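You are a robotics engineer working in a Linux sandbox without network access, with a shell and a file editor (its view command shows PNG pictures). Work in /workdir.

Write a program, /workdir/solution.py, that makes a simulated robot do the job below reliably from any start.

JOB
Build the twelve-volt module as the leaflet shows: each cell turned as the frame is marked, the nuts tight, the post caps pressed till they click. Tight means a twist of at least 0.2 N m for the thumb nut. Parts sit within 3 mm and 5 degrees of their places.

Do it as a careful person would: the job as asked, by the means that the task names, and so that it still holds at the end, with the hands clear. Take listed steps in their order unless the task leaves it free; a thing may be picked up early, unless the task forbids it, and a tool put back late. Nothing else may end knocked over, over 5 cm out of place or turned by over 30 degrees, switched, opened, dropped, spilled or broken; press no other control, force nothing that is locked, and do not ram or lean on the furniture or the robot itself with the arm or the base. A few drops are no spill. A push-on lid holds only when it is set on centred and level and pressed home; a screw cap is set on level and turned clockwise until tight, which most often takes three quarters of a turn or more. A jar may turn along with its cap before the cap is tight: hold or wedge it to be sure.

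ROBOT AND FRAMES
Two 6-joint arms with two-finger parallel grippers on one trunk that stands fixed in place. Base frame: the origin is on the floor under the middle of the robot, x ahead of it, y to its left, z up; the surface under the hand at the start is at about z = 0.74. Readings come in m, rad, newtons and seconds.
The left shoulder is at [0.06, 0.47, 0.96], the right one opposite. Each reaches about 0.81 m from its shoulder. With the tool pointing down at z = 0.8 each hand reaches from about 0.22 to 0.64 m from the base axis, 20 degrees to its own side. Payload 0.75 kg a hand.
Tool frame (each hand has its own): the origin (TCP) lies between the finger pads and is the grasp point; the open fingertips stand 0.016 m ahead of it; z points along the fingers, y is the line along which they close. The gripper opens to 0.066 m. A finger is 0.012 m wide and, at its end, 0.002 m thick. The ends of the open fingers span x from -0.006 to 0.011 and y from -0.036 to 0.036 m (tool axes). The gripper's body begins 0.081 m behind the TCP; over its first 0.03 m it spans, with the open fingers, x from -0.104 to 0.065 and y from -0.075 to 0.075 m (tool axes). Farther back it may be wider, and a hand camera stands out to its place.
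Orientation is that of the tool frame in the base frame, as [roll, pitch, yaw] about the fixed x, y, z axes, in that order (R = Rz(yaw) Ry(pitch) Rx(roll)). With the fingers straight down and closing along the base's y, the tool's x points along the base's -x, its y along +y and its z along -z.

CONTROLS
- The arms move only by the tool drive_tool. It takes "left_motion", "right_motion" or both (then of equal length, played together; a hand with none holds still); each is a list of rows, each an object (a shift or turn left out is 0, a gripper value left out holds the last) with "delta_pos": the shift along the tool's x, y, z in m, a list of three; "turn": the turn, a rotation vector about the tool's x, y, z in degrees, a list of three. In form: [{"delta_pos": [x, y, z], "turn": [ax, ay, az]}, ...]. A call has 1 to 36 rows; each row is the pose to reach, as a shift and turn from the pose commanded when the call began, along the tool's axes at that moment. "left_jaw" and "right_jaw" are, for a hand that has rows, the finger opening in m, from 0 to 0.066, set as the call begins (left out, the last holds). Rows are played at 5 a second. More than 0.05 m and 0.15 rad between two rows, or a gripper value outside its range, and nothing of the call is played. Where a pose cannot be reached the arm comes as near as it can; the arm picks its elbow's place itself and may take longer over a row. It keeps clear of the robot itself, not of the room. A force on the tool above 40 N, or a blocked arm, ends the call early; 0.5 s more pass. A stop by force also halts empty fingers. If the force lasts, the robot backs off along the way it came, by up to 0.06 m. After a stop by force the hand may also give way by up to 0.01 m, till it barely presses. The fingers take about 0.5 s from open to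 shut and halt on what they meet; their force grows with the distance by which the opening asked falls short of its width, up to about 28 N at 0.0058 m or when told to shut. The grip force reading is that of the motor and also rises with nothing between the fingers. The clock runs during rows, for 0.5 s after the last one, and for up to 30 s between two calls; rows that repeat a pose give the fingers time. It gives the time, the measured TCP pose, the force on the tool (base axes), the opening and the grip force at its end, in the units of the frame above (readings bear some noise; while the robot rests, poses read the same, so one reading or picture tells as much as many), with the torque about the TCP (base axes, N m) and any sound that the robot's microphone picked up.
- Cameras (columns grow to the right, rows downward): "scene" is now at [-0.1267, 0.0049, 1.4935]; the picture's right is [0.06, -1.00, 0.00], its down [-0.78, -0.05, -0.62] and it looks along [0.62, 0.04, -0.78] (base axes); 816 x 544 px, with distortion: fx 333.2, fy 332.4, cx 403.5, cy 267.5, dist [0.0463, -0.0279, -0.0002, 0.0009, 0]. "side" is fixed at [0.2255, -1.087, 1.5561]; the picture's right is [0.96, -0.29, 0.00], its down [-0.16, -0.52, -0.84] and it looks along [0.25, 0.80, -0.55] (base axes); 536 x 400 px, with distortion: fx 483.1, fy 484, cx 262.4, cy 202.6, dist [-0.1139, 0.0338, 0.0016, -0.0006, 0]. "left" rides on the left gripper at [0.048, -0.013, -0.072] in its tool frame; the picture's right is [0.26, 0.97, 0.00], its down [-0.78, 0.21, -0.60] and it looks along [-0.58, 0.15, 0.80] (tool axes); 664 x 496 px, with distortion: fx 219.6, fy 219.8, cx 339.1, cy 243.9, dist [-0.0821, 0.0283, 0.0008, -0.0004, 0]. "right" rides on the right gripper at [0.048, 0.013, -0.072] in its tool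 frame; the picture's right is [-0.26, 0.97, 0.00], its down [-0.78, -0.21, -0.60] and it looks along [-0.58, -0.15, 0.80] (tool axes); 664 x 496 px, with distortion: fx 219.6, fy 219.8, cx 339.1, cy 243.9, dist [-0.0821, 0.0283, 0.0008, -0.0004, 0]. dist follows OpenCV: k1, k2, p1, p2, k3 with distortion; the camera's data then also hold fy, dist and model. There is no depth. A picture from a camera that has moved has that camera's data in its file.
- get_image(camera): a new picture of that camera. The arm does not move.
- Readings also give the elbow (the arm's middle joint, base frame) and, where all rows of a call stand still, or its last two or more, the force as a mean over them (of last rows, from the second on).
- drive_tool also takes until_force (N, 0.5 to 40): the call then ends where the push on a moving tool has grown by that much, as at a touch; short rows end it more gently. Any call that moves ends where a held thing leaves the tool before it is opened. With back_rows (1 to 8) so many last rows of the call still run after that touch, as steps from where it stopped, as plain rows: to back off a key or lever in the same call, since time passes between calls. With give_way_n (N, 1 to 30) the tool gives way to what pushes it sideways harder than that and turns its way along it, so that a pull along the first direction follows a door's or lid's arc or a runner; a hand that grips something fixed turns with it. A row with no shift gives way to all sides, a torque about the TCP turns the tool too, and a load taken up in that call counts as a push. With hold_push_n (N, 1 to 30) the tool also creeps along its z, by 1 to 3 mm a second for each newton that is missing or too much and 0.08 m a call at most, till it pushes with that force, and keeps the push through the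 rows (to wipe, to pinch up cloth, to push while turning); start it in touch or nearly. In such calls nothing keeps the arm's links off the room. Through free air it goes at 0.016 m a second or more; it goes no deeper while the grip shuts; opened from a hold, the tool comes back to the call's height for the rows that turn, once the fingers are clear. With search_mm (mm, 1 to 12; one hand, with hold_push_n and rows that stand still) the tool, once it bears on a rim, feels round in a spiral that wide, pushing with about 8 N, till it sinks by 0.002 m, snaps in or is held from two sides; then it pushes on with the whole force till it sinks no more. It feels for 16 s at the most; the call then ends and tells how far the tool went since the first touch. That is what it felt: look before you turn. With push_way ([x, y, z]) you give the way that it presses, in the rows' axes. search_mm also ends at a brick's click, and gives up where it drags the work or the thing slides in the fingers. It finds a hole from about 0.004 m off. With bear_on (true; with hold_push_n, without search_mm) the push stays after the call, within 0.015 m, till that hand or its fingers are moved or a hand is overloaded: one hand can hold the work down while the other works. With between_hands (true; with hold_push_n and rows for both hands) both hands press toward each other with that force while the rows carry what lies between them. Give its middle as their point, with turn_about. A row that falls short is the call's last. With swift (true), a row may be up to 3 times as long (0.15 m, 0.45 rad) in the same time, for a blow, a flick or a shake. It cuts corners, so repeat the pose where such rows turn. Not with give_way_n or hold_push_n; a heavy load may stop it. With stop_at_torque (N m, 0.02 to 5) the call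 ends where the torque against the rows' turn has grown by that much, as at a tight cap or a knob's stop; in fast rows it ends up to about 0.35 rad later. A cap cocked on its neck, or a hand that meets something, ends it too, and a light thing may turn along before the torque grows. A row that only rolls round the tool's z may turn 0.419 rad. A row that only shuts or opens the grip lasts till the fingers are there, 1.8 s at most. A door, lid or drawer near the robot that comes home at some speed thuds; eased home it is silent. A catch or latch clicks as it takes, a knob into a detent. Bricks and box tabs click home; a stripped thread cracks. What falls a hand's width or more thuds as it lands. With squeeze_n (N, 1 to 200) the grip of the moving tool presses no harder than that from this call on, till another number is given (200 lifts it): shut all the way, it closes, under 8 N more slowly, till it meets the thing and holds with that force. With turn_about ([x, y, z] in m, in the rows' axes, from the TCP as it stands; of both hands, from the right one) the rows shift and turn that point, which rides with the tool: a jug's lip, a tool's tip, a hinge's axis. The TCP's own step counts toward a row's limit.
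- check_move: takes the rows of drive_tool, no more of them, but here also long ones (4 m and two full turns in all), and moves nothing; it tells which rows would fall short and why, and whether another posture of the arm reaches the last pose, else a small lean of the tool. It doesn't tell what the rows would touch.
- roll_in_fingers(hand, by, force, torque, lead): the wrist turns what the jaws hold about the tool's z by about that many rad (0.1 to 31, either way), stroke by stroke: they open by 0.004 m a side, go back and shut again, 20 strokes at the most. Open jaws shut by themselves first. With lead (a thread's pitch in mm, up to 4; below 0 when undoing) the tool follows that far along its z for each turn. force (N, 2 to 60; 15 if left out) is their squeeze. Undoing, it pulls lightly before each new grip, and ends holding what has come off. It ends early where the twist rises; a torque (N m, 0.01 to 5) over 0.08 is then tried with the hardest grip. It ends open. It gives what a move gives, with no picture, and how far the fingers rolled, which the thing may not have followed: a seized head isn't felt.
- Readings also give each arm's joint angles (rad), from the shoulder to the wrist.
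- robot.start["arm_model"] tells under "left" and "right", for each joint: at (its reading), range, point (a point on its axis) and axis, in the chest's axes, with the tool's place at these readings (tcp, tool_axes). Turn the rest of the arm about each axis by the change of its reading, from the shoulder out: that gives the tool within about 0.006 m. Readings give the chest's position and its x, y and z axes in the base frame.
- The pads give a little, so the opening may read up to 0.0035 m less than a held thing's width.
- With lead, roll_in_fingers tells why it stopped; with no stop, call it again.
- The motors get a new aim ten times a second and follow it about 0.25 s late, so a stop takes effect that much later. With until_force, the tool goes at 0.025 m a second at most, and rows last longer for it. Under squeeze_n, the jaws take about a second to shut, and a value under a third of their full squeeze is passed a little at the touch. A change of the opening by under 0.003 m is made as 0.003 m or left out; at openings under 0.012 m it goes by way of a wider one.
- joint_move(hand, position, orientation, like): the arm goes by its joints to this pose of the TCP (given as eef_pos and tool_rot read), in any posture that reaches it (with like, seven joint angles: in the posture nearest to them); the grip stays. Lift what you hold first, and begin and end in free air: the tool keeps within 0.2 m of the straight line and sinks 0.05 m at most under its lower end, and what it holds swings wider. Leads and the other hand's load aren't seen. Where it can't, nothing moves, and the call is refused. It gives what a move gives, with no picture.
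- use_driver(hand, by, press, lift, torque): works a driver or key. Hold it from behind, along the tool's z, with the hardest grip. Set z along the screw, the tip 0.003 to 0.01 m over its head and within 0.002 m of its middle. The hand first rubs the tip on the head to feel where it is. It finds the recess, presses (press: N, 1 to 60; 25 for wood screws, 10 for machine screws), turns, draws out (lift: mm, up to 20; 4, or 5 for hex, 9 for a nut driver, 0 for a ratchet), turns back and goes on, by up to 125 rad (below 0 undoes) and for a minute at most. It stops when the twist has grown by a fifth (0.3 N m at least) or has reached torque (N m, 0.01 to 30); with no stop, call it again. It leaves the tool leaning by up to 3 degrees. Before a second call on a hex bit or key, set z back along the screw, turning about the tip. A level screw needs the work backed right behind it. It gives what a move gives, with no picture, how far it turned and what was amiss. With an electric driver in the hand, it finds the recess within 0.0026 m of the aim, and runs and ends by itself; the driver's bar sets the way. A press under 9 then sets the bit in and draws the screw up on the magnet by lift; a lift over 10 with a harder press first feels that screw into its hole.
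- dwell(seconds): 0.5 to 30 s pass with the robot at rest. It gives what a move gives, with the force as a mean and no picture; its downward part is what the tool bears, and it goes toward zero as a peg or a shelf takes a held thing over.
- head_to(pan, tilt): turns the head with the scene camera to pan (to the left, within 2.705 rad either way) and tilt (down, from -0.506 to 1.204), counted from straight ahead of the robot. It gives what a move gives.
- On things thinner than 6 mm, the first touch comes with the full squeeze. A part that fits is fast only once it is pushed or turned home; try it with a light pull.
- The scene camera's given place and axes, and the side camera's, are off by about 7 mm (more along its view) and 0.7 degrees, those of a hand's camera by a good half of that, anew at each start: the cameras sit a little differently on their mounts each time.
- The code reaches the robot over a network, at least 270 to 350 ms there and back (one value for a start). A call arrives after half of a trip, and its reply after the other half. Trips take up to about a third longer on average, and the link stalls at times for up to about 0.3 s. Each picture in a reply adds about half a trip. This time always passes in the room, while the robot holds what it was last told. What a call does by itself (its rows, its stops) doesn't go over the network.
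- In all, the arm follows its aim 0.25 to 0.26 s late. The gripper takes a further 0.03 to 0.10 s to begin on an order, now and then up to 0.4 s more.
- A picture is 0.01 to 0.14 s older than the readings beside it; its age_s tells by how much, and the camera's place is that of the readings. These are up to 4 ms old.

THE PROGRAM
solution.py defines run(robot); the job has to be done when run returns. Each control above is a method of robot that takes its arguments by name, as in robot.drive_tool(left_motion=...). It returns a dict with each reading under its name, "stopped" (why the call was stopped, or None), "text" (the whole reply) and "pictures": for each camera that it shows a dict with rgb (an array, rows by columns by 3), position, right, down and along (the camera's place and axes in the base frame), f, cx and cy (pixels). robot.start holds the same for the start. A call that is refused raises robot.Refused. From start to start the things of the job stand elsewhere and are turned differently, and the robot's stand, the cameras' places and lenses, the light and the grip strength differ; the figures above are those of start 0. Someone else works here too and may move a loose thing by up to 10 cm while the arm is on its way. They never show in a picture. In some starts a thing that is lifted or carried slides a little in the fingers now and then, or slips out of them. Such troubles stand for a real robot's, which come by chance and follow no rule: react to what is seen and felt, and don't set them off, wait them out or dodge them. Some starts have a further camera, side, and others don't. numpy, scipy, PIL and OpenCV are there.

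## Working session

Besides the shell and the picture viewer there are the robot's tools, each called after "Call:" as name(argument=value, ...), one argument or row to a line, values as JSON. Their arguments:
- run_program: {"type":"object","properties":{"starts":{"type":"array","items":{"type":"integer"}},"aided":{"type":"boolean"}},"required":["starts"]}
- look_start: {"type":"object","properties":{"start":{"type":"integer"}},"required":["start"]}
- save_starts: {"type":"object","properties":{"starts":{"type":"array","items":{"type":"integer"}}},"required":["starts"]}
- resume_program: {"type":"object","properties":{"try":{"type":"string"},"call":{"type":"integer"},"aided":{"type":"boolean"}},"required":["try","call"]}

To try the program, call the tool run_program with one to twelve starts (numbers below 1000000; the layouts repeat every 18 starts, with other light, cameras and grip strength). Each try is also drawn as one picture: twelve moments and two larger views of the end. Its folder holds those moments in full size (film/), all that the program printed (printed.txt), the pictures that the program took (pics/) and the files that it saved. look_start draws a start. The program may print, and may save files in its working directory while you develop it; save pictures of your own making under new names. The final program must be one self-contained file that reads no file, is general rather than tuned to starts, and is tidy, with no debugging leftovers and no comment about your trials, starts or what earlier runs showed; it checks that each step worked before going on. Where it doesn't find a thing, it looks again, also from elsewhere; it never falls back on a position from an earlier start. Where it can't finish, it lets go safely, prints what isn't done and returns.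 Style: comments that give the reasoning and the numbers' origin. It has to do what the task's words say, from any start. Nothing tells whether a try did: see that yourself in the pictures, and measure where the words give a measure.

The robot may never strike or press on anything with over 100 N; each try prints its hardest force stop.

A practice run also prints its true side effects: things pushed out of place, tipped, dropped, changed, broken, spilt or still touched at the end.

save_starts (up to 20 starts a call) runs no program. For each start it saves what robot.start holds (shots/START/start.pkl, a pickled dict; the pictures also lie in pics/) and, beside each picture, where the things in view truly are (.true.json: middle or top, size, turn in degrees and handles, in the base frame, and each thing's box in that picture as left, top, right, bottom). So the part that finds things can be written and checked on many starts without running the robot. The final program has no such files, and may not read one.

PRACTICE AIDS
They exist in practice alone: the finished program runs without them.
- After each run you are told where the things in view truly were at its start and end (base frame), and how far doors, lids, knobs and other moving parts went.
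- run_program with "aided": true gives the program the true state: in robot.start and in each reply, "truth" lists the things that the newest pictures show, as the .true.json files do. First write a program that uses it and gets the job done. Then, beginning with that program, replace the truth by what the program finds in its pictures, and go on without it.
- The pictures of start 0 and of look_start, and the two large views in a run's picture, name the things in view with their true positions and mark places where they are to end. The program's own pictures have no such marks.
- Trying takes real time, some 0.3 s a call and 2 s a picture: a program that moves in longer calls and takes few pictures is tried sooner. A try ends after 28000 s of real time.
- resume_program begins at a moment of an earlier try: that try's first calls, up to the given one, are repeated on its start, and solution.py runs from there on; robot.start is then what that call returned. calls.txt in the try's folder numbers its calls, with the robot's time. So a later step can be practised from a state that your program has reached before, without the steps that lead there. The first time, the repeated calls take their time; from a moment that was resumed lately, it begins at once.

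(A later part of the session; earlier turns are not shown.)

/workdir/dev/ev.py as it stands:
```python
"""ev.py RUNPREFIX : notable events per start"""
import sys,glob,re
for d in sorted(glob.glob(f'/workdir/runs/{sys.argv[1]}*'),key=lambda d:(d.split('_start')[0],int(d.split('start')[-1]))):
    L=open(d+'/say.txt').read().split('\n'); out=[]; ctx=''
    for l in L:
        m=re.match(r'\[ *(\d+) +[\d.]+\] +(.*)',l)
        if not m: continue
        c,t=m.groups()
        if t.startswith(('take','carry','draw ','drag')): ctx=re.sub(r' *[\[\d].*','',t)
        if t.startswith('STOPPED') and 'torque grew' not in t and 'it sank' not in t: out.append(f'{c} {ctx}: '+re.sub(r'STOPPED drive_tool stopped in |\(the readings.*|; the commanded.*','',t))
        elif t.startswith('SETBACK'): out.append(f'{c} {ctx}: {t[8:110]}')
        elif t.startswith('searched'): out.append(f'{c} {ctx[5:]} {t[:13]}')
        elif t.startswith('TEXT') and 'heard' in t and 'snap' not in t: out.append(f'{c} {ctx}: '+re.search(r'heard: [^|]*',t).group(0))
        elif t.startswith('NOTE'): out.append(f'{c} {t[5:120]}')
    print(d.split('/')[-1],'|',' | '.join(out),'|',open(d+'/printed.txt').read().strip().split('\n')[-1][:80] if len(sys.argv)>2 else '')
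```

Call:
run_program(
  starts=[0,5,8,9,11,12,14,15,17,40,43,46],
  aided=true,
)

```text
start 0: the program ran to its end; ended at 1739 s after 858 calls; force stops 0; side effects: none; picture: runs/034_start0/film.png
truly, at the start (base frame, m): module frame middle [0.538, 0.013, 0.762], turned -97.0 degrees; red-post cell middle [0.657, 0.208, 0.793], turned -78.0 degrees; two-stud cell middle [0.573, 0.277, 0.79], turned 82.0 degrees; two-stud cell middle [0.585, 0.367, 0.79], turned -96.0 degrees; black-post cell middle [0.719, 0.408, 0.793], turned -74.0 degrees; sleeved copper link middle [0.649, -0.275, 0.747], turned -112.0 degrees; sleeved copper link middle [0.625, -0.39, 0.747], turned -76.0 degrees; sleeved copper link middle [0.438, -0.364, 0.747], turned -71.0 degrees; thumb nut middle [0.522, -0.168, 0.753], turned -89.0 degrees; thumb nut middle [0.522, -0.218, 0.753], turned -89.0 degrees; thumb nut middle [0.523, -0.268, 0.753], turned -89.0 degrees; thumb nut middle [0.574, -0.168, 0.753], turned -89.0 degrees; thumb nut middle [0.574, -0.218, 0.753], turned -89.0 degrees; thumb nut middle [0.575, -0.268, 0.753], turned -89.0 degrees; red post cap middle [0.403, 0.116, 0.753], turned -88.0 degrees; black post cap middle [0.39, 0.047, 0.753], turned -106.0 degrees
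truly, at the end (base frame, m): module frame middle [0.397, 0.169, 0.762], turned -98.0 degrees; red-post cell middle [0.413, 0.237, 0.802], turned -98.0 degrees; two-stud cell middle [0.402, 0.145, 0.799], turned -98.0 degrees; two-stud cell middle [0.407, 0.191, 0.799], turned 82.0 degrees; black-post cell middle [0.395, 0.099, 0.802], turned 82.0 degrees; sleeved copper link middle [0.373, 0.172, 0.842], turned -99.0 degrees; sleeved copper link middle [0.43, 0.119, 0.842], turned -100.0 degrees; sleeved copper link middle [0.442, 0.209, 0.842], turned -99.0 degrees; thumb nut middle [0.445, 0.232, 0.846], turned -113.0 degrees; thumb nut middle [0.376, 0.195, 0.846], turned -171.0 degrees; thumb nut middle [0.433, 0.141, 0.846], turned -107.0 degrees; thumb nut middle [0.439, 0.186, 0.846], turned -112.0 degrees; thumb nut middle [0.37, 0.15, 0.846], turned -111.0 degrees; thumb nut middle [0.427, 0.095, 0.846], turned -92.0 degrees; red post cap middle [0.382, 0.241, 0.848], turned -150.0 degrees; black post cap middle [0.364, 0.104, 0.848], turned -157.0 degrees
The module is built.
ended well at 1738.3 858

start 5: the program ran to its end; ended at 1684 s after 825 calls; force stops 0; side effects: none; picture: runs/034_start5/film.png
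truly, at the start (base frame, m): module frame middle [0.554, 0.14, 0.762], turned -105.0 degrees; red-post cell middle [0.54, 0.314, 0.793], turned -85.0 degrees; two-stud cell middle [0.587, 0.389, 0.79], turned 108.0 degrees; two-stud cell middle [0.646, 0.472, 0.79], turned -88.0 degrees; black-post cell middle [0.485, 0.485, 0.793], turned -93.0 degrees; sleeved copper link middle [0.627, -0.154, 0.747], turned -72.0 degrees; sleeved copper link middle [0.636, -0.255, 0.747], turned -93.0 degrees; sleeved copper link middle [0.396, -0.178, 0.747], turned -52.0 degrees; thumb nut middle [0.495, -0.048, 0.753], turned -87.0 degrees; thumb nut middle [0.497, -0.098, 0.753], turned -87.0 degrees; thumb nut middle [0.5, -0.148, 0.753], turned -87.0 degrees; thumb nut middle [0.547, -0.046, 0.753], turned -87.0 degrees; thumb nut middle [0.549, -0.096, 0.753], turned -87.0 degrees; thumb nut middle [0.552, -0.146, 0.753], turned -87.0 degrees; red post cap middle [0.425, 0.022, 0.753], turned -78.0 degrees; black post cap middle [0.395, 0.158, 0.753], turned -64.0 degrees
truly, at the end (base frame, m): module frame middle [0.433, 0.171, 0.762], turned -103.0 degrees; red-post cell middle [0.455, 0.237, 0.802], turned -103.0 degrees; two-stud cell middle [0.445, 0.192, 0.799], turned 77.0 degrees; two-stud cell middle [0.435, 0.147, 0.799], turned -103.0 degrees; black-post cell middle [0.425, 0.102, 0.802], turned 77.0 degrees; sleeved copper link middle [0.409, 0.177, 0.842], turned 76.0 degrees; sleeved copper link middle [0.461, 0.117, 0.842], turned -104.0 degrees; sleeved copper link middle [0.481, 0.207, 0.842], turned 76.0 degrees; thumb nut middle [0.486, 0.23, 0.846], turned -10.0 degrees; thumb nut middle [0.414, 0.199, 0.846], turned -8.0 degrees; thumb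 nut middle [0.467, 0.14, 0.846], turned -125.0 degrees; thumb nut middle [0.476, 0.184, 0.846], turned -10.0 degrees; thumb nut middle [0.404, 0.154, 0.846], turned 163.0 degrees; thumb nut middle [0.456, 0.094, 0.846], turned -123.0 degrees; red post cap middle [0.424, 0.244, 0.848], turned -149.0 degrees; black post cap middle [0.394, 0.109, 0.848], turned -105.0 degrees
The module is built.
ended well at 1684.2 825

start 8: the program ran to its end; ended at 1852 s after 929 calls; force stops 3, the hardest at 40 N; side effects: none; picture: runs/034_start8/film.png
truly, at the start (base frame, m): module frame middle [0.524, -0.118, 0.762], turned -93.0 degrees; red-post cell middle [0.469, 0.097, 0.793], turned -114.0 degrees; two-stud cell middle [0.651, 0.152, 0.79], turned 83.0 degrees; two-stud cell middle [0.605, 0.234, 0.79], turned -81.0 degrees; black-post cell middle [0.475, 0.209, 0.793], turned -124.0 degrees; sleeved copper link middle [0.673, -0.538, 0.747], turned -99.0 degrees; sleeved copper link middle [0.616, -0.495, 0.747], turned -71.0 degrees; sleeved copper link middle [0.474, -0.548, 0.747], turned -86.0 degrees; thumb nut middle [0.433, -0.323, 0.753], turned -87.0 degrees; thumb nut middle [0.435, -0.373, 0.753], turned -87.0 degrees; thumb nut middle [0.438, -0.423, 0.753], turned -87.0 degrees; thumb nut middle [0.484, -0.321, 0.753], turned -87.0 degrees; thumb nut middle [0.487, -0.37, 0.753], turned -87.0 degrees; thumb nut middle [0.49, -0.42, 0.753], turned -87.0 degrees; red post cap middle [0.34, -0.078, 0.753], turned -83.0 degrees; black post cap middle [0.381, -0.04, 0.753], turned -101.0 degrees
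truly, at the end (base frame, m): module frame middle [0.386, 0.169, 0.762], turned -100.0 degrees; red-post cell middle [0.404, 0.236, 0.802], turned -100.0 degrees; two-stud cell middle [0.389, 0.145, 0.799], turned -100.0 degrees; two-stud cell middle [0.397, 0.191, 0.799], turned 80.0 degrees; black-post cell middle [0.382, 0.1, 0.802], turned 80.0 degrees; sleeved copper link middle [0.417, 0.116, 0.842], turned -100.0 degrees; sleeved copper link middle [0.363, 0.174, 0.842], turned 80.0 degrees; sleeved copper link middle [0.432, 0.208, 0.842], turned 80.0 degrees; thumb nut middle [0.436, 0.231, 0.846], turned -80.0 degrees; thumb nut middle [0.366, 0.197, 0.846], turned -80.0 degrees; thumb nut middle [0.42, 0.14, 0.846], turned -64.0 degrees; thumb nut middle [0.429, 0.186, 0.846], turned -78.0 degrees; thumb nut middle [0.357, 0.15, 0.846], turned -137.0 degrees; thumb nut middle [0.414, 0.095, 0.846], turned -64.0 degrees; red post cap middle [0.373, 0.242, 0.848], turned -62.0 degrees; black post cap middle [0.351, 0.106, 0.848], turned -172.0 degrees
The module is built.
ended well at 1851.9 929

start 9: the program ran to its end; ended at 727 s after 336 calls; force stops 1, the hardest at 40 N; side effects: none; picture: runs/034_start9/film.png
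truly, at the start (base frame, m): module frame middle [0.596, -0.032, 0.762], turned -85.0 degrees; red-post cell middle [0.613, 0.153, 0.793], turned -122.0 degrees; two-stud cell middle [0.578, 0.249, 0.79], turned 99.0 degrees; two-stud cell middle [0.547, 0.324, 0.79], turned -73.0 degrees; black-post cell middle [0.697, 0.411, 0.793], turned -63.0 degrees; sleeved copper link middle [0.737, -0.429, 0.747], turned -108.0 degrees; sleeved copper link middle [0.683, -0.363, 0.747], turned -73.0 degrees; sleeved copper link middle [0.63, -0.417, 0.747], turned -102.0 degrees; thumb nut middle [0.475, -0.232, 0.753], turned -86.0 degrees; thumb nut middle [0.478, -0.282, 0.753], turned -86.0 degrees; thumb nut middle [0.481, -0.332, 0.753], turned -86.0 degrees; thumb nut middle [0.527, -0.229, 0.753], turned -86.0 degrees; thumb nut middle [0.53, -0.279, 0.753], turned -86.0 degrees; thumb nut middle [0.533, -0.329, 0.753], turned -86.0 degrees; red post cap middle [0.472, -0.063, 0.753], turned -61.0 degrees; black post cap middle [0.448, 0.034, 0.753], turned -64.0 degrees
truly, at the end (base frame, m): module frame middle [0.387, 0.162, 0.762], turned -91.0 degrees; red-post cell middle [0.396, 0.23, 0.802], turned -91.0 degrees; two-stud cell middle [0.393, 0.139, 0.799], turned -92.0 degrees; two-stud cell middle [0.394, 0.185, 0.799], turned 89.0 degrees; black-post cell middle [0.392, 0.093, 0.802], turned 89.0 degrees; sleeved copper link middle [0.546, -0.261, 0.753], turned -84.0 degrees; sleeved copper link middle [0.428, 0.207, 0.842], turned -92.0 degrees; sleeved copper link middle [0.361, 0.161, 0.842], turned 88.0 degrees; thumb nut middle [0.475, -0.232, 0.753], turned -86.0 degrees; thumb nut middle [0.478, -0.282, 0.753], turned -86.0 degrees;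 thumb nut middle [0.481, -0.332, 0.753], turned -86.0 degrees; thumb nut middle [0.527, -0.229, 0.753], turned -86.0 degrees; thumb nut middle [0.319, -0.019, 0.749], turned -101.0 degrees; thumb nut middle [0.533, -0.329, 0.753], turned -86.0 degrees; red post cap middle [0.313, 0.522, 0.753], turned 145.0 degrees; black post cap middle [0.316, 0.461, 0.753], turned 12.0 degrees
Not done, since neither hand gets at the link: link, nut, nut, nut, nut, nut, nut, red cap, black cap
ended well at 682.0 336

start 11: the program ran to its end; ended at 1965 s after 956 calls; force stops 1, the hardest at 40 N; side effects: none; picture: runs/034_start11/film.png
truly, at the start (base frame, m): module frame middle [0.568, -0.08, 0.762], turned -103.0 degrees; red-post cell middle [0.672, 0.111, 0.793], turned -110.0 degrees; two-stud cell middle [0.507, 0.165, 0.79], turned 100.0 degrees; two-stud cell middle [0.653, 0.27, 0.79], turned -69.0 degrees; black-post cell middle [0.513, 0.269, 0.793], turned -86.0 degrees; sleeved copper link middle [0.638, -0.496, 0.747], turned -85.0 degrees; sleeved copper link middle [0.461, -0.372, 0.747], turned -76.0 degrees; sleeved copper link middle [0.458, -0.503, 0.747], turned -106.0 degrees; thumb nut middle [0.58, -0.278, 0.753], turned -93.0 degrees; thumb nut middle [0.577, -0.328, 0.753], turned -93.0 degrees; thumb nut middle [0.573, -0.378, 0.753], turned -93.0 degrees; thumb nut middle [0.631, -0.281, 0.753], turned -93.0 degrees; thumb nut middle [0.628, -0.331, 0.753], turned -93.0 degrees; thumb nut middle [0.625, -0.381, 0.753], turned -93.0 degrees; red post cap middle [0.375, -0.078, 0.753], turned -106.0 degrees; black post cap middle [0.384, -0.019, 0.753], turned -120.0 degrees
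truly, at the end (base frame, m): module frame middle [0.397, 0.167, 0.762], turned -107.0 degrees; red-post cell middle [0.423, 0.231, 0.802], turned -107.0 degrees; two-stud cell middle [0.41, 0.187, 0.799], turned 73.0 degrees; two-stud cell middle [0.397, 0.143, 0.799], turned -107.0 degrees; black-post cell middle [0.384, 0.099, 0.802], turned 73.0 degrees; sleeved copper link middle [0.421, 0.111, 0.842], turned -111.0 degrees; sleeved copper link middle [0.446, 0.2, 0.842], turned 72.0 degrees; sleeved copper link middle [0.373, 0.173, 0.842], turned -107.0 degrees; thumb nut middle [0.454, 0.222, 0.846], turned -63.0 degrees; thumb nut middle [0.379, 0.196, 0.846], turned 166.0 degrees; thumb nut middle [0.428, 0.133, 0.846], turned -176.0 degrees; thumb nut middle [0.44, 0.177, 0.846], turned -77.0 degrees; thumb nut middle [0.367, 0.152, 0.846], turned 171.0 degrees; thumb nut middle [0.414, 0.09, 0.846], turned 175.0 degrees; red post cap middle [0.393, 0.24, 0.848], turned -110.0 degrees; black post cap middle [0.353, 0.109, 0.848], turned -144.0 degrees
The module is built.
ended well at 1964.3 956

start 12: the program ran to its end; ended at 1734 s after 858 calls; force stops 0; side effects: none; picture: runs/034_start12/film.png
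truly, at the start (base frame, m): module frame middle [0.526, 0.031, 0.762], turned -87.0 degrees; red-post cell middle [0.554, 0.222, 0.793], turned -60.0 degrees; two-stud cell middle [0.682, 0.276, 0.79], turned 105.0 degrees; two-stud cell middle [0.583, 0.375, 0.79], turned -97.0 degrees; black-post cell middle [0.534, 0.488, 0.793], turned -75.0 degrees; sleeved copper link middle [0.693, -0.298, 0.747], turned -122.0 degrees; sleeved copper link middle [0.468, -0.413, 0.747], turned -106.0 degrees; sleeved copper link middle [0.395, -0.341, 0.747], turned -111.0 degrees; thumb nut middle [0.552, -0.149, 0.753], turned -109.0 degrees; thumb nut middle [0.536, -0.196, 0.753], turned -109.0 degrees; thumb nut middle [0.519, -0.244, 0.753], turned -109.0 degrees; thumb nut middle [0.601, -0.166, 0.753], turned -109.0 degrees; thumb nut middle [0.585, -0.213, 0.753], turned -109.0 degrees; thumb nut middle [0.569, -0.261, 0.753], turned -109.0 degrees; red post cap middle [0.367, 0.024, 0.753], turned -89.0 degrees; black post cap middle [0.418, 0.013, 0.753], turned -105.0 degrees
truly, at the end (base frame, m): module frame middle [0.4, 0.159, 0.762], turned -89.0 degrees; red-post cell middle [0.405, 0.228, 0.802], turned -89.0 degrees; two-stud cell middle [0.408, 0.137, 0.799], turned -89.0 degrees; two-stud cell middle [0.407, 0.182, 0.799], turned 91.0 degrees; black-post cell middle [0.409, 0.09, 0.802], turned 91.0 degrees; sleeved copper link middle [0.44, 0.114, 0.842], turned -90.0 degrees; sleeved copper link middle [0.376, 0.158, 0.842], turned 90.0 degrees; sleeved copper link middle [0.438, 0.205, 0.842], turned 89.0 degrees; thumb nut middle [0.437, 0.229, 0.846], turned -175.0 degrees; thumb nut middle [0.439, 0.183, 0.846], turned 178.0 degrees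; thumb nut middle [0.376, 0.136, 0.846], turned 130.0 degrees; thumb nut middle [0.375, 0.182, 0.846], turned -175.0 degrees; thumb nut middle [0.44, 0.137, 0.846], turned 141.0 degrees; thumb nut middle [0.441, 0.091, 0.846], turned -163.0 degrees; red post cap middle [0.373, 0.228, 0.848], turned -121.0 degrees; black post cap middle [0.377, 0.09, 0.848], turned -148.0 degrees
The module is built.
ended well at 1733.7 858

start 14: the program ran to its end; ended at 1894 s after 948 calls; force stops 0; side effects: none; picture: runs/034_start14/film.png
truly, at the start (base frame, m): module frame middle [0.536, 0.015, 0.762], turned -89.0 degrees; red-post cell middle [0.62, 0.178, 0.793], turned -80.0 degrees; two-stud cell middle [0.587, 0.274, 0.79], turned 90.0 degrees; two-stud cell middle [0.613, 0.349, 0.79], turned -111.0 degrees; black-post cell middle [0.651, 0.478, 0.793], turned -108.0 degrees; sleeved copper link middle [0.768, -0.364, 0.747], turned -69.0 degrees; sleeved copper link middle [0.666, -0.321, 0.747], turned -88.0 degrees; sleeved copper link middle [0.634, -0.407, 0.747], turned -77.0 degrees; thumb nut middle [0.507, -0.171, 0.753], turned -80.0 degrees; thumb nut middle [0.516, -0.22, 0.753], turned -80.0 degrees; thumb nut middle [0.525, -0.269, 0.753], turned -80.0 degrees; thumb nut middle [0.559, -0.162, 0.753], turned -80.0 degrees; thumb nut middle [0.567, -0.211, 0.753], turned -80.0 degrees; thumb nut middle [0.576, -0.26, 0.753], turned -80.0 degrees; red post cap middle [0.431, 0.085, 0.753], turned -80.0 degrees; black post cap middle [0.401, -0.015, 0.753], turned -102.0 degrees
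truly, at the end (base frame, m): module frame middle [0.411, 0.155, 0.762], turned -91.0 degrees; red-post cell middle [0.419, 0.223, 0.802], turned -91.0 degrees; two-stud cell middle [0.418, 0.177, 0.799], turned 89.0 degrees; two-stud cell middle [0.417, 0.131, 0.799], turned -92.0 degrees; black-post cell middle [0.417, 0.086, 0.802], turned 89.0 degrees; sleeved copper link middle [0.449, 0.107, 0.842], turned 87.0 degrees; sleeved copper link middle [0.449, 0.198, 0.842], turned -92.0 degrees; sleeved copper link middle [0.386, 0.154, 0.842], turned -92.0 degrees; thumb nut middle [0.451, 0.222, 0.846], turned -149.0 degrees; thumb nut middle [0.449, 0.085, 0.846], turned 168.0 degrees; thumb nut middle [0.385, 0.133, 0.846], turned -139.0 degrees; thumb nut middle [0.45, 0.176, 0.846], turned -155.0 degrees; thumb nut middle [0.386, 0.178, 0.846], turned -156.0 degrees; thumb nut middle [0.449, 0.13, 0.846], turned -146.0 degrees; red post cap middle [0.387, 0.224, 0.848], turned -131.0 degrees; black post cap middle [0.385, 0.087, 0.848], turned -141.0 degrees
The module is built.
ended well at 1894.3 948

start 15: the program ran to its end; ended at 546 s after 261 calls; force stops 0; side effects: none; picture: runs/034_start15/film.png
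truly, at the start (base frame, m): module frame middle [0.583, 0.038, 0.762], turned -81.0 degrees; red-post cell middle [0.602, 0.214, 0.793], turned -96.0 degrees; two-stud cell middle [0.596, 0.274, 0.79], turned 85.0 degrees; two-stud cell middle [0.601, 0.384, 0.79], turned -90.0 degrees; black-post cell middle [0.556, 0.496, 0.793], turned -111.0 degrees; sleeved copper link middle [0.729, -0.325, 0.747], turned -119.0 degrees; sleeved copper link middle [0.663, -0.382, 0.747], turned -111.0 degrees; sleeved copper link middle [0.545, -0.378, 0.747], turned -88.0 degrees; thumb nut middle [0.524, -0.159, 0.753], turned -110.0 degrees; thumb nut middle [0.507, -0.206, 0.753], turned -110.0 degrees; thumb nut middle [0.49, -0.253, 0.753], turned -110.0 degrees; thumb nut middle [0.573, -0.177, 0.753], turned -110.0 degrees; thumb nut middle [0.556, -0.224, 0.753], turned -110.0 degrees; thumb nut middle [0.538, -0.271, 0.753], turned -110.0 degrees; red post cap middle [0.443, 0.114, 0.753], turned -64.0 degrees; black post cap middle [0.412, 0.0, 0.753], turned -82.0 degrees
truly, at the end (base frame, m): module frame middle [0.405, 0.172, 0.762], turned -82.0 degrees; red-post cell middle [0.402, 0.241, 0.802], turned -81.0 degrees; two-stud cell middle [0.415, 0.151, 0.799], turned -82.0 degrees; two-stud cell middle [0.409, 0.195, 0.799], turned 98.0 degrees; black-post cell middle [0.421, 0.105, 0.802], turned 99.0 degrees; sleeved copper link middle [0.729, -0.325, 0.747], turned -119.0 degrees; sleeved copper link middle [0.663, -0.382, 0.747], turned -111.0 degrees; sleeved copper link middle [0.438, 0.222, 0.842], turned 98.0 degrees; thumb nut middle [0.524, -0.159, 0.753], turned -110.0 degrees; thumb nut middle [0.507, -0.206, 0.753], turned -110.0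 degrees; thumb nut middle [0.49, -0.253, 0.753], turned -110.0 degrees; thumb nut middle [0.573, -0.177, 0.753], turned -110.0 degrees; thumb nut middle [0.556, -0.224, 0.753], turned -110.0 degrees; thumb nut middle [0.538, -0.271, 0.753], turned -110.0 degrees; red post cap middle [0.319, 0.48, 0.753], turned -63.0 degrees; black post cap middle [0.319, 0.541, 0.753], turned 7.0 degrees
Not done, since neither hand gets at the link: link, link, nut, nut, nut, nut, nut, nut, red cap, black cap
ended well at 515.1 261

start 17: the program ran to its end; ended at 2040 s after 1075 calls; force stops 0; side effects: none; picture: runs/034_start17/film.png
truly, at the start (base frame, m): module frame middle [0.557, -0.001, 0.762], turned -88.0 degrees; red-post cell middle [0.66, 0.16, 0.793], turned -80.0 degrees; two-stud cell middle [0.485, 0.199, 0.79], turned 97.0 degrees; two-stud cell middle [0.532, 0.305, 0.79], turned -81.0 degrees; black-post cell middle [0.658, 0.309, 0.793], turned -93.0 degrees; sleeved copper link middle [0.765, -0.404, 0.747], turned -76.0 degrees; sleeved copper link middle [0.471, -0.462, 0.747], turned -129.0 degrees; sleeved copper link middle [0.576, -0.423, 0.747], turned -65.0 degrees; thumb nut middle [0.541, -0.222, 0.753], turned -80.0 degrees; thumb nut middle [0.55, -0.271, 0.753], turned -80.0 degrees; thumb nut middle [0.559, -0.32, 0.753], turned -80.0 degrees; thumb nut middle [0.593, -0.213, 0.753], turned -80.0 degrees; thumb nut middle [0.601, -0.262, 0.753], turned -80.0 degrees; thumb nut middle [0.61, -0.311, 0.753], turned -80.0 degrees; red post cap middle [0.374, 0.006, 0.753], turned -94.0 degrees; black post cap middle [0.465, -0.161, 0.753], turned -80.0 degrees
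truly, at the end (base frame, m): module frame middle [0.406, 0.16, 0.762], turned -90.0 degrees; red-post cell middle [0.412, 0.229, 0.802], turned -90.0 degrees; two-stud cell middle [0.412, 0.183, 0.799], turned 90.0 degrees; two-stud cell middle [0.412, 0.137, 0.799], turned -91.0 degrees; black-post cell middle [0.413, 0.092, 0.802], turned 90.0 degrees; sleeved copper link middle [0.445, 0.113, 0.842], turned 88.0 degrees; sleeved copper link middle [0.444, 0.206, 0.842], turned 90.0 degrees; sleeved copper link middle [0.381, 0.16, 0.842], turned -92.0 degrees; thumb nut middle [0.444, 0.229, 0.846], turned -28.0 degrees; thumb nut middle [0.38, 0.183, 0.846], turned -137.0 degrees; thumb nut middle [0.444, 0.137, 0.846], turned -135.0 degrees; thumb nut middle [0.444, 0.183, 0.846], turned -105.0 degrees; thumb nut middle [0.38, 0.138, 0.846], turned -139.0 degrees; thumb nut middle [0.445, 0.092, 0.846], turned -137.0 degrees; red post cap middle [0.38, 0.229, 0.848], turned -134.0 degrees; black post cap middle [0.381, 0.092, 0.848], turned -86.0 degrees
The module is built.
ended well at 2040.0 1075

start 40: the program ran to its end; ended at 1971 s after 969 calls; force stops 0; side effects: none; picture: runs/034_start40/film.png
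truly, at the start (base frame, m): module frame middle [0.587, 0.039, 0.762], turned -76.0 degrees; red-post cell middle [0.667, 0.229, 0.793], turned -96.0 degrees; two-stud cell middle [0.579, 0.299, 0.79], turned 74.0 degrees; two-stud cell middle [0.736, 0.353, 0.79], turned -110.0 degrees; black-post cell middle [0.699, 0.424, 0.793], turned -93.0 degrees; sleeved copper link middle [0.648, -0.405, 0.747], turned -122.0 degrees; sleeved copper link middle [0.722, -0.307, 0.747], turned -102.0 degrees; sleeved copper link middle [0.445, -0.4, 0.747], turned -112.0 degrees; thumb nut middle [0.512, -0.178, 0.753], turned -63.0 degrees; thumb nut middle [0.534, -0.223, 0.753], turned -63.0 degrees; thumb nut middle [0.557, -0.268, 0.753], turned -63.0 degrees; thumb nut middle [0.558, -0.155, 0.753], turned -63.0 degrees; thumb nut middle [0.581, -0.2, 0.753], turned -63.0 degrees; thumb nut middle [0.603, -0.244, 0.753], turned -63.0 degrees; red post cap middle [0.454, 0.053, 0.753], turned -91.0 degrees; black post cap middle [0.408, 0.047, 0.753], turned -105.0 degrees
truly, at the end (base frame, m): module frame middle [0.409, 0.17, 0.762], turned -76.0 degrees; red-post cell middle [0.399, 0.238, 0.802], turned -77.0 degrees; two-stud cell middle [0.41, 0.194, 0.799], turned 103.0 degrees; two-stud cell middle [0.422, 0.149, 0.799], turned -77.0 degrees; black-post cell middle [0.433, 0.105, 0.802], turned 104.0 degrees; sleeved copper link middle [0.458, 0.133, 0.842], turned -76.0 degrees; sleeved copper link middle [0.385, 0.163, 0.842], turned 102.0 degrees; sleeved copper link middle [0.436, 0.223, 0.842], turned -79.0 degrees; thumb nut middle [0.43, 0.245, 0.846], turned -63.0 degrees; thumb nut middle [0.379, 0.186, 0.846], turned -123.0 degrees; thumb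 nut middle [0.453, 0.157, 0.846], turned -63.0 degrees; thumb nut middle [0.441, 0.201, 0.846], turned -62.0 degrees; thumb nut middle [0.39, 0.142, 0.846], turned -93.0 degrees; thumb nut middle [0.464, 0.112, 0.846], turned -63.0 degrees; red post cap middle [0.368, 0.231, 0.848], turned -126.0 degrees; black post cap middle [0.401, 0.097, 0.848], turned -135.0 degrees
The module is built.
ended well at 1971.2 969

start 43: the program ran to its end; ended at 1714 s after 867 calls; force stops 0; side effects: none; picture: runs/034_start43/film.png
truly, at the start (base frame, m): module frame middle [0.532, 0.033, 0.762], turned -96.0 degrees; red-post cell middle [0.672, 0.207, 0.793], turned -109.0 degrees; two-stud cell middle [0.689, 0.304, 0.79], turned 96.0 degrees; two-stud cell middle [0.542, 0.277, 0.79], turned -84.0 degrees; black-post cell middle [0.568, 0.367, 0.793], turned -116.0 degrees; sleeved copper link middle [0.682, -0.339, 0.747], turned -55.0 degrees; sleeved copper link middle [0.467, -0.378, 0.747], turned -105.0 degrees; sleeved copper link middle [0.622, -0.318, 0.747], turned -82.0 degrees; thumb nut middle [0.476, -0.163, 0.753], turned -86.0 degrees; thumb nut middle [0.48, -0.212, 0.753], turned -86.0 degrees; thumb nut middle [0.483, -0.262, 0.753], turned -86.0 degrees; thumb nut middle [0.528, -0.159, 0.753], turned -86.0 degrees; thumb nut middle [0.531, -0.209, 0.753], turned -86.0 degrees; thumb nut middle [0.535, -0.259, 0.753], turned -86.0 degrees; red post cap middle [0.383, 0.06, 0.753], turned -109.0 degrees; black post cap middle [0.397, -0.014, 0.753], turned -88.0 degrees
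truly, at the end (base frame, m): module frame middle [0.392, 0.172, 0.762], turned -98.0 degrees; red-post cell middle [0.408, 0.239, 0.802], turned -98.0 degrees; two-stud cell middle [0.396, 0.147, 0.799], turned -98.0 degrees; two-stud cell middle [0.402, 0.194, 0.799], turned 82.0 degrees; black-post cell middle [0.388, 0.102, 0.802], turned 82.0 degrees; sleeved copper link middle [0.423, 0.119, 0.842], turned -98.0 degrees; sleeved copper link middle [0.437, 0.211, 0.842], turned 81.0 degrees; sleeved copper link middle [0.368, 0.175, 0.842], turned 81.0 degrees; thumb nut middle [0.44, 0.234, 0.846], turned -48.0 degrees; thumb nut middle [0.371, 0.198, 0.846], turned -59.0 degrees; thumb nut middle [0.427, 0.143, 0.846], turned -63.0 degrees; thumb nut middle [0.434, 0.189, 0.846], turned -45.0 degrees; thumb nut middle [0.364, 0.152, 0.846], turned -46.0 degrees; thumb nut middle [0.42, 0.097, 0.846], turned -140.0 degrees; red post cap middle [0.376, 0.243, 0.848], turned -154.0 degrees; black post cap middle [0.357, 0.107, 0.848], turned -98.0 degrees
The module is built.
ended well at 1713.5 867

start 46: the program ran to its end; ended at 1910 s after 942 calls; force stops 1, the hardest at 40 N; side effects: none; picture: runs/034_start46/film.png
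truly, at the start (base frame, m): module frame middle [0.539, -0.091, 0.762], turned -93.0 degrees; red-post cell middle [0.629, 0.061, 0.793], turned -92.0 degrees; two-stud cell middle [0.646, 0.172, 0.79], turned 77.0 degrees; two-stud cell middle [0.52, 0.291, 0.79], turned -89.0 degrees; black-post cell middle [0.579, 0.37, 0.793], turned -103.0 degrees; sleeved copper link middle [0.719, -0.481, 0.747], turned -104.0 degrees; sleeved copper link middle [0.71, -0.342, 0.747], turned -63.0 degrees; sleeved copper link middle [0.446, -0.429, 0.747], turned -110.0 degrees; thumb nut middle [0.566, -0.278, 0.753], turned -90.0 degrees; thumb nut middle [0.566, -0.328, 0.753], turned -90.0 degrees; thumb nut middle [0.567, -0.378, 0.753], turned -90.0 degrees; thumb nut middle [0.618, -0.278, 0.753], turned -90.0 degrees; thumb nut middle [0.618, -0.328, 0.753], turned -90.0 degrees; thumb nut middle [0.619, -0.378, 0.753], turned -90.0 degrees; red post cap middle [0.376, -0.154, 0.753], turned -93.0 degrees; black post cap middle [0.364, -0.073, 0.753], turned -119.0 degrees
truly, at the end (base frame, m): module frame middle [0.386, 0.17, 0.762], turned -100.0 degrees; red-post cell middle [0.404, 0.236, 0.802], turned -101.0 degrees; two-stud cell middle [0.388, 0.146, 0.799], turned -101.0 degrees; two-stud cell middle [0.396, 0.191, 0.799], turned 79.0 degrees; black-post cell middle [0.381, 0.101, 0.802], turned 80.0 degrees; sleeved copper link middle [0.416, 0.117, 0.842], turned 78.0 degrees; sleeved copper link middle [0.361, 0.174, 0.842], turned 78.0 degrees; sleeved copper link middle [0.432, 0.208, 0.842], turned 78.0 degrees; thumb nut middle [0.436, 0.23, 0.846], turned -155.0 degrees; thumb nut middle [0.365, 0.197, 0.846], turned 173.0 degrees; thumb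 nut middle [0.42, 0.14, 0.846], turned 156.0 degrees; thumb nut middle [0.428, 0.185, 0.846], turned -172.0 degrees; thumb nut middle [0.357, 0.152, 0.846], turned -164.0 degrees; thumb nut middle [0.412, 0.096, 0.846], turned -139.0 degrees; red post cap middle [0.373, 0.242, 0.848], turned -11.0 degrees; black post cap middle [0.349, 0.107, 0.848], turned -102.0 degrees
The module is built.
ended well at 1909.9 942
```

```bash
cd /workdir/dev; cp -r ../src src_ctx9a; python3 ev.py 034 | cut -c1-900; grep -E "^\[(2[6-9]|3[01])" ../runs/034_start9/say.txt | grep -vE "seen (cell|red|black|tray|frame)|focus|learn" | cut -c1-190 | head -70
```

```text
034_start0 |  | 
034_start5 |  | 
034_start8 | 102 drag right: row 22 (right hand): the force on the tool passed its limit at 40 N  | 114 drag right: row 7 (right hand): the force on the tool passed its limit at 40 N  | 126 drag right: row 7 (right hand): the force on the tool passed its limit at 40 N  | 
034_start9 | 54 carry black cap left: Moved('the black cap stands elsewhere') | 97 drag right: row 32 (right hand): the force on the tool passed its limit at 40 N  | 286 carry link right: row 15 (right hand): the held thing left the tool | 286 carry link right: Setback('the right arm stopped: stopped in row 15 (right hand): the held thing left the tool; the comm | 306 carry link right: row 20 (right hand): the held thing left the tool | 306 carry link right: Setback('the right arm stopped: stopped in row 20 (right hand): the held thing left the tool; the comm | 324 carry nut right: Setback('neither hand gets at the link') | 330 carry nut right: Setback('neither hand gets at the link') | 331 carry nut right: Setback('neither hand gets at the link') | 332 carry nut right: Setback('neither hand gets at the link') | 333 carry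 nut right: Setback('neither hand gets at the link') | 334 carry nu
034_start11 | 77 carry black-post cell left: row 7 (left hand): the held thing left the tool | 77 carry black-post cell left: Setback('the left arm stopped: stopped in row 7 (left hand): the held thing left the tool; the command | 143 drag right: row 28 (right hand): the force on the tool passed its limit at 40 N  | 268 take link: row 6 (left hand): the held thing left the tool | 268 take link: Setback('the left arm stopped: stopped in row 6 (left hand): the held thing left the tool; the command | 
034_start12 | 479 nut searched -0.2 | 
034_start14 | 508 take nut: Moved('the nut is not what or not as it seemed') | 790 carry nut left: Moved('the nut is not what or not as it seemed') | 
034_start15 | 245 take link: Setback('neither hand gets at the link') | 253 take link: Setback('neither hand gets at the link') | 254 take link: Setback('neither hand gets at the link') | 255 take link: Setback('neither hand gets at the link') | 256 take link: Setback('neither hand gets at the link') | 257 take link: Setback('neither hand gets at the link') | 258 take link: Setback('neither hand gets at the link') | 259 take link: Setback('neither hand gets at the link') | 260 take link: Setback('neither hand gets at the link') | 261 take link: Setback('neither hand gets at the link') | 
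034_start17 | 102 carry red-post cell left: row 14 (left hand): the held thing left the tool | 102 carry red-post cell left: Setback('the left arm stopped: stopped in row 14 (left hand): the held thing left the tool; the comman | 196 take cell: row 6 (left hand): the held thing left the tool | 196 take cell: Setback('the left arm stopped: stopped in row 6 (left hand): the held thing left the tool; the command | 294 take link: Moved('the link stands elsewhere') | 
034_start40 | 610 carry nut right: Moved('the nut stands elsewhere') | 
034_start43 |  | 
034_start46 | 103 drag right: row 25 (right hand): the force on the tool passed its limit at 40 N  | 621 nut searched 6.70 | 
[261  548.7]    direct link 0.882 102 [ 0.21 -0.9   1.41  0.19 -0.09  0.34]
[263  550.9]    direct link 0.960 99 [-0.18 -0.1  -0.97 -0.05  0.04 -0.05]
[264  552.9]    at grasp link [ 0.4   0.57  0.76  0.28 -0.    0.04]
[265  554.3]    shut 0.018 31.200
[267  559.6]    direct frame 0.672 543 [-0.38  1.13  1.83  0.05  0.03 -0.13]
[267  559.6]    held link 0.847 72 [-1.59 -0.13 -0.06  0.64  0.49  0.01]
[267  559.6]    line up [ 3.07 -1.37 21.36  0.43  0.76  0.3 ]
[269  562.0]    direct frame 0.677 499 [ 0.19 -0.32  0.71 -0.09 -0.12  0.15]
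[269  562.0]    held link 0.819 72 [ 0.07 -0.01 -0.5  -0.18  0.32 -0.12]
[269  562.0]    line up [1.42 0.79 0.63 0.45 0.16 0.32]
[271  564.1]    direct frame 0.715 502 [ 0.23  0.07  0.5   0.06 -0.08  0.11]
[271  564.1]    held link 0.819 72 [ 0.06 -0.05 -0.18 -0.15  0.17 -0.13]
[271  564.1]    line up [ 0.37  0.75  0.5   0.61  0.27 -0.02]
[271  564.1] CHECKPOINT lined 5
[272  566.8]    in 6.884 [1.2, -1.1, 2.9] 0.018
[273  568.2]    down 2.087 [2.2, 0.7, 18.2] 0.018
[274  568.2]    held link 0.779 68 [-0.09  0.18  0.65 -0.41  0.58 -0.1 ]
[274  568.2]    seated link [-0.35 -1.47  1.4 ] 0.532
[277  572.1]    direct frame 0.646 681 [ 0.46  0.36  0.43  0.52 -0.17 -0.01]
[277  572.1]    inspect link 0.854 96 [-0.29 -1.32  1.02 -0.59  0.14 -0.03] 0.673
[277  572.1] CHECKPOINT step 6
[277  572.1] carry link right 45 [ 734.33 -432.55  740.  ] -> [320. -20. 740.]
[280  581.3]    direct link 0.990 98 [-0.27 -3.16  1.28 -0.45 -0.7  -0.38]
[282  583.3]    direct link 1.000 97 [ 0.34 -0.08 -0.47 -0.19 -0.01 -0.06]
[284  586.9]    at grasp link [ 0.87  1.3   1.7   0.22 -0.06 -0.12]
[285  588.4]    shut 0.015 30.900
[286  593.0] STOPPED drive_tool stopped in row 15 (right hand): the held thing left the tool; the commanded pose is now the measured one
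[286  593.0] TEXT drive_tool stopped in row 15 (right hand): the held thing left the tool; the commanded pose is now the measured one
[286  593.0] SETBACK Setback('the right arm stopped: stopped in row 15 (right hand): the held thing left the tool; the commanded pose is now the measured one')
[286  593.0] CHECKPOINT setback 6
[295  607.7]    seen link 0.785 [ 669.75 -374.63  740.  ] (0, 0, 0) True False
[295  607.7]    seen link 0.374 [510.78 232.57 740.  ] (0, 0, 0) False False
[295  607.7]    seen link 0.239 [ 663.69 -392.26  740.  ] (0, 0, 0) False False
[295  607.7]    seen link 0.181 [ 670.92 -358.54  740.  ] (0, 0, 0) False False
[295  607.7]    seen nut 0.759 [ 475.05 -283.51  744.01] (0, 0, 0) True False
[295  607.7]    seen nut 0.759 [ 475.05 -283.51  744.01] (0, 0, 0) False False
[295  607.7]    seen nut 0.751 [ 472.46 -233.86  744.01] (0, 0, 0) True False
[295  607.7]    seen nut 0.751 [ 472.46 -233.86  744.01] (0, 0, 0) False False
[295  607.7]    seen nut 0.677 [ 529.62 -330.25  744.01] (0, 0, 0) True False
[295  607.7]    seen nut 0.677 [ 529.62 -330.25  744.01] (0, 0, 0) False False
[295  607.7]    seen nut 0.624 [ 477.77 -333.12  744.01] (0, 0, 0) True False
[295  607.7]    seen nut 0.624 [ 477.77 -333.12  744.01] (0, 0, 0) False False
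[295  607.7]    seen nut 0.593 [ 524.18 -230.97  744.01] (0, 0, 0) True False
[295  607.7]    seen nut 0.593 [ 524.18 -230.97  744.01] (0, 0, 0) False False
[295  607.7]    seen nut 0.582 [ 526.95 -280.64  744.01] (0, 0, 0) True False
[295  607.7]    seen nut 0.582 [ 526.95 -280.64  744.01] (0, 0, 0) False False
[295  607.7]    seen nut 0.103 [ 544.56 -239.8   744.01] (0, 0, 0) False False
[295  607.7]    seen nut 0.103 [ 544.56 -239.8   744.01] (0, 0, 0) False False
[295  607.7]    seen nut 0.075 [ 561.7  -263.57  744.01] (0, 0, 0) False False
[295  607.7]    seen nut 0.075 [ 561.7  -263.57  744.01] (0, 0, 0) False False
[295  607.7]    seen nut 0.070 [ 561.64 -286.63  744.01] (0, 0, 0) False False
[295  607.7]    seen nut 0.070 [ 561.64 -286.63  744.01] (0, 0, 0) False False
[295  607.7]    seen nut 0.066 [ 429.42 -322.1   744.  ] (0, 0, 0) True False
[295  607.7]    seen nut 0.066 [ 429.42 -322.1   744.  ] (0, 0, 0) True False
[295  607.7]    seen nut 0.065 [ 423.17 -223.19  744.  ] (0, 0, 0) True False
[295  607.7]    seen nut 0.065 [ 423.17 -223.19  744.  ] (0, 0, 0) True False
[295  607.7]    seen nut 0.063 [ 441.92 -304.59  744.01] (0, 0, 0) False False
[295  607.7]    seen nut 0.063 [ 441.92 -304.59  744.01] (0, 0, 0) False False
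[295  607.7]    seen nut 0.061 [ 566.01 -340.7   744.02] (0, 0, 0) False False
[295  607.7]    seen nut 0.061 [ 566.01 -340.7   744.02] (0, 0, 0) False False
[295  607.7]    seen nut 0.047 [ 439.81 -250.74  744.01] (0, 0, 0) False False
[295  607.7]    seen nut 0.047 [ 439.81 -250.74  744.01] (0, 0, 0) False False
[295  607.7] carry link right 25 [ 669.75 -374.63  740.  ] -> [320. -20. 740.]
[297  618.4]    direct link 1.000 102 [-0.08 -2.89  0.52 -0.06 -0.58  0.31]
[299  620.6]    direct link 0.990 98 [ 0.12  0.14 -0.11 -0.25 -0.16 -0.16]
[304  628.8]    at grasp link [ 1.01 -0.45  1.81  0.07  0.14 -0.12]
[305  630.2]    shut 0.015 30.600
[306  635.6] STOPPED drive_tool stopped in row 20 (right hand): the held thing left the tool; the commanded pose is now the measured one
[306  635.6] TEXT drive_tool stopped in row 20 (right hand): the held thing left the tool; the commanded pose is now the measured one
[306  635.6] SETBACK Setback('the right arm stopped: stopped in row 20 (right hand): the held thing left the tool; the commanded pose is now the measured one')
```

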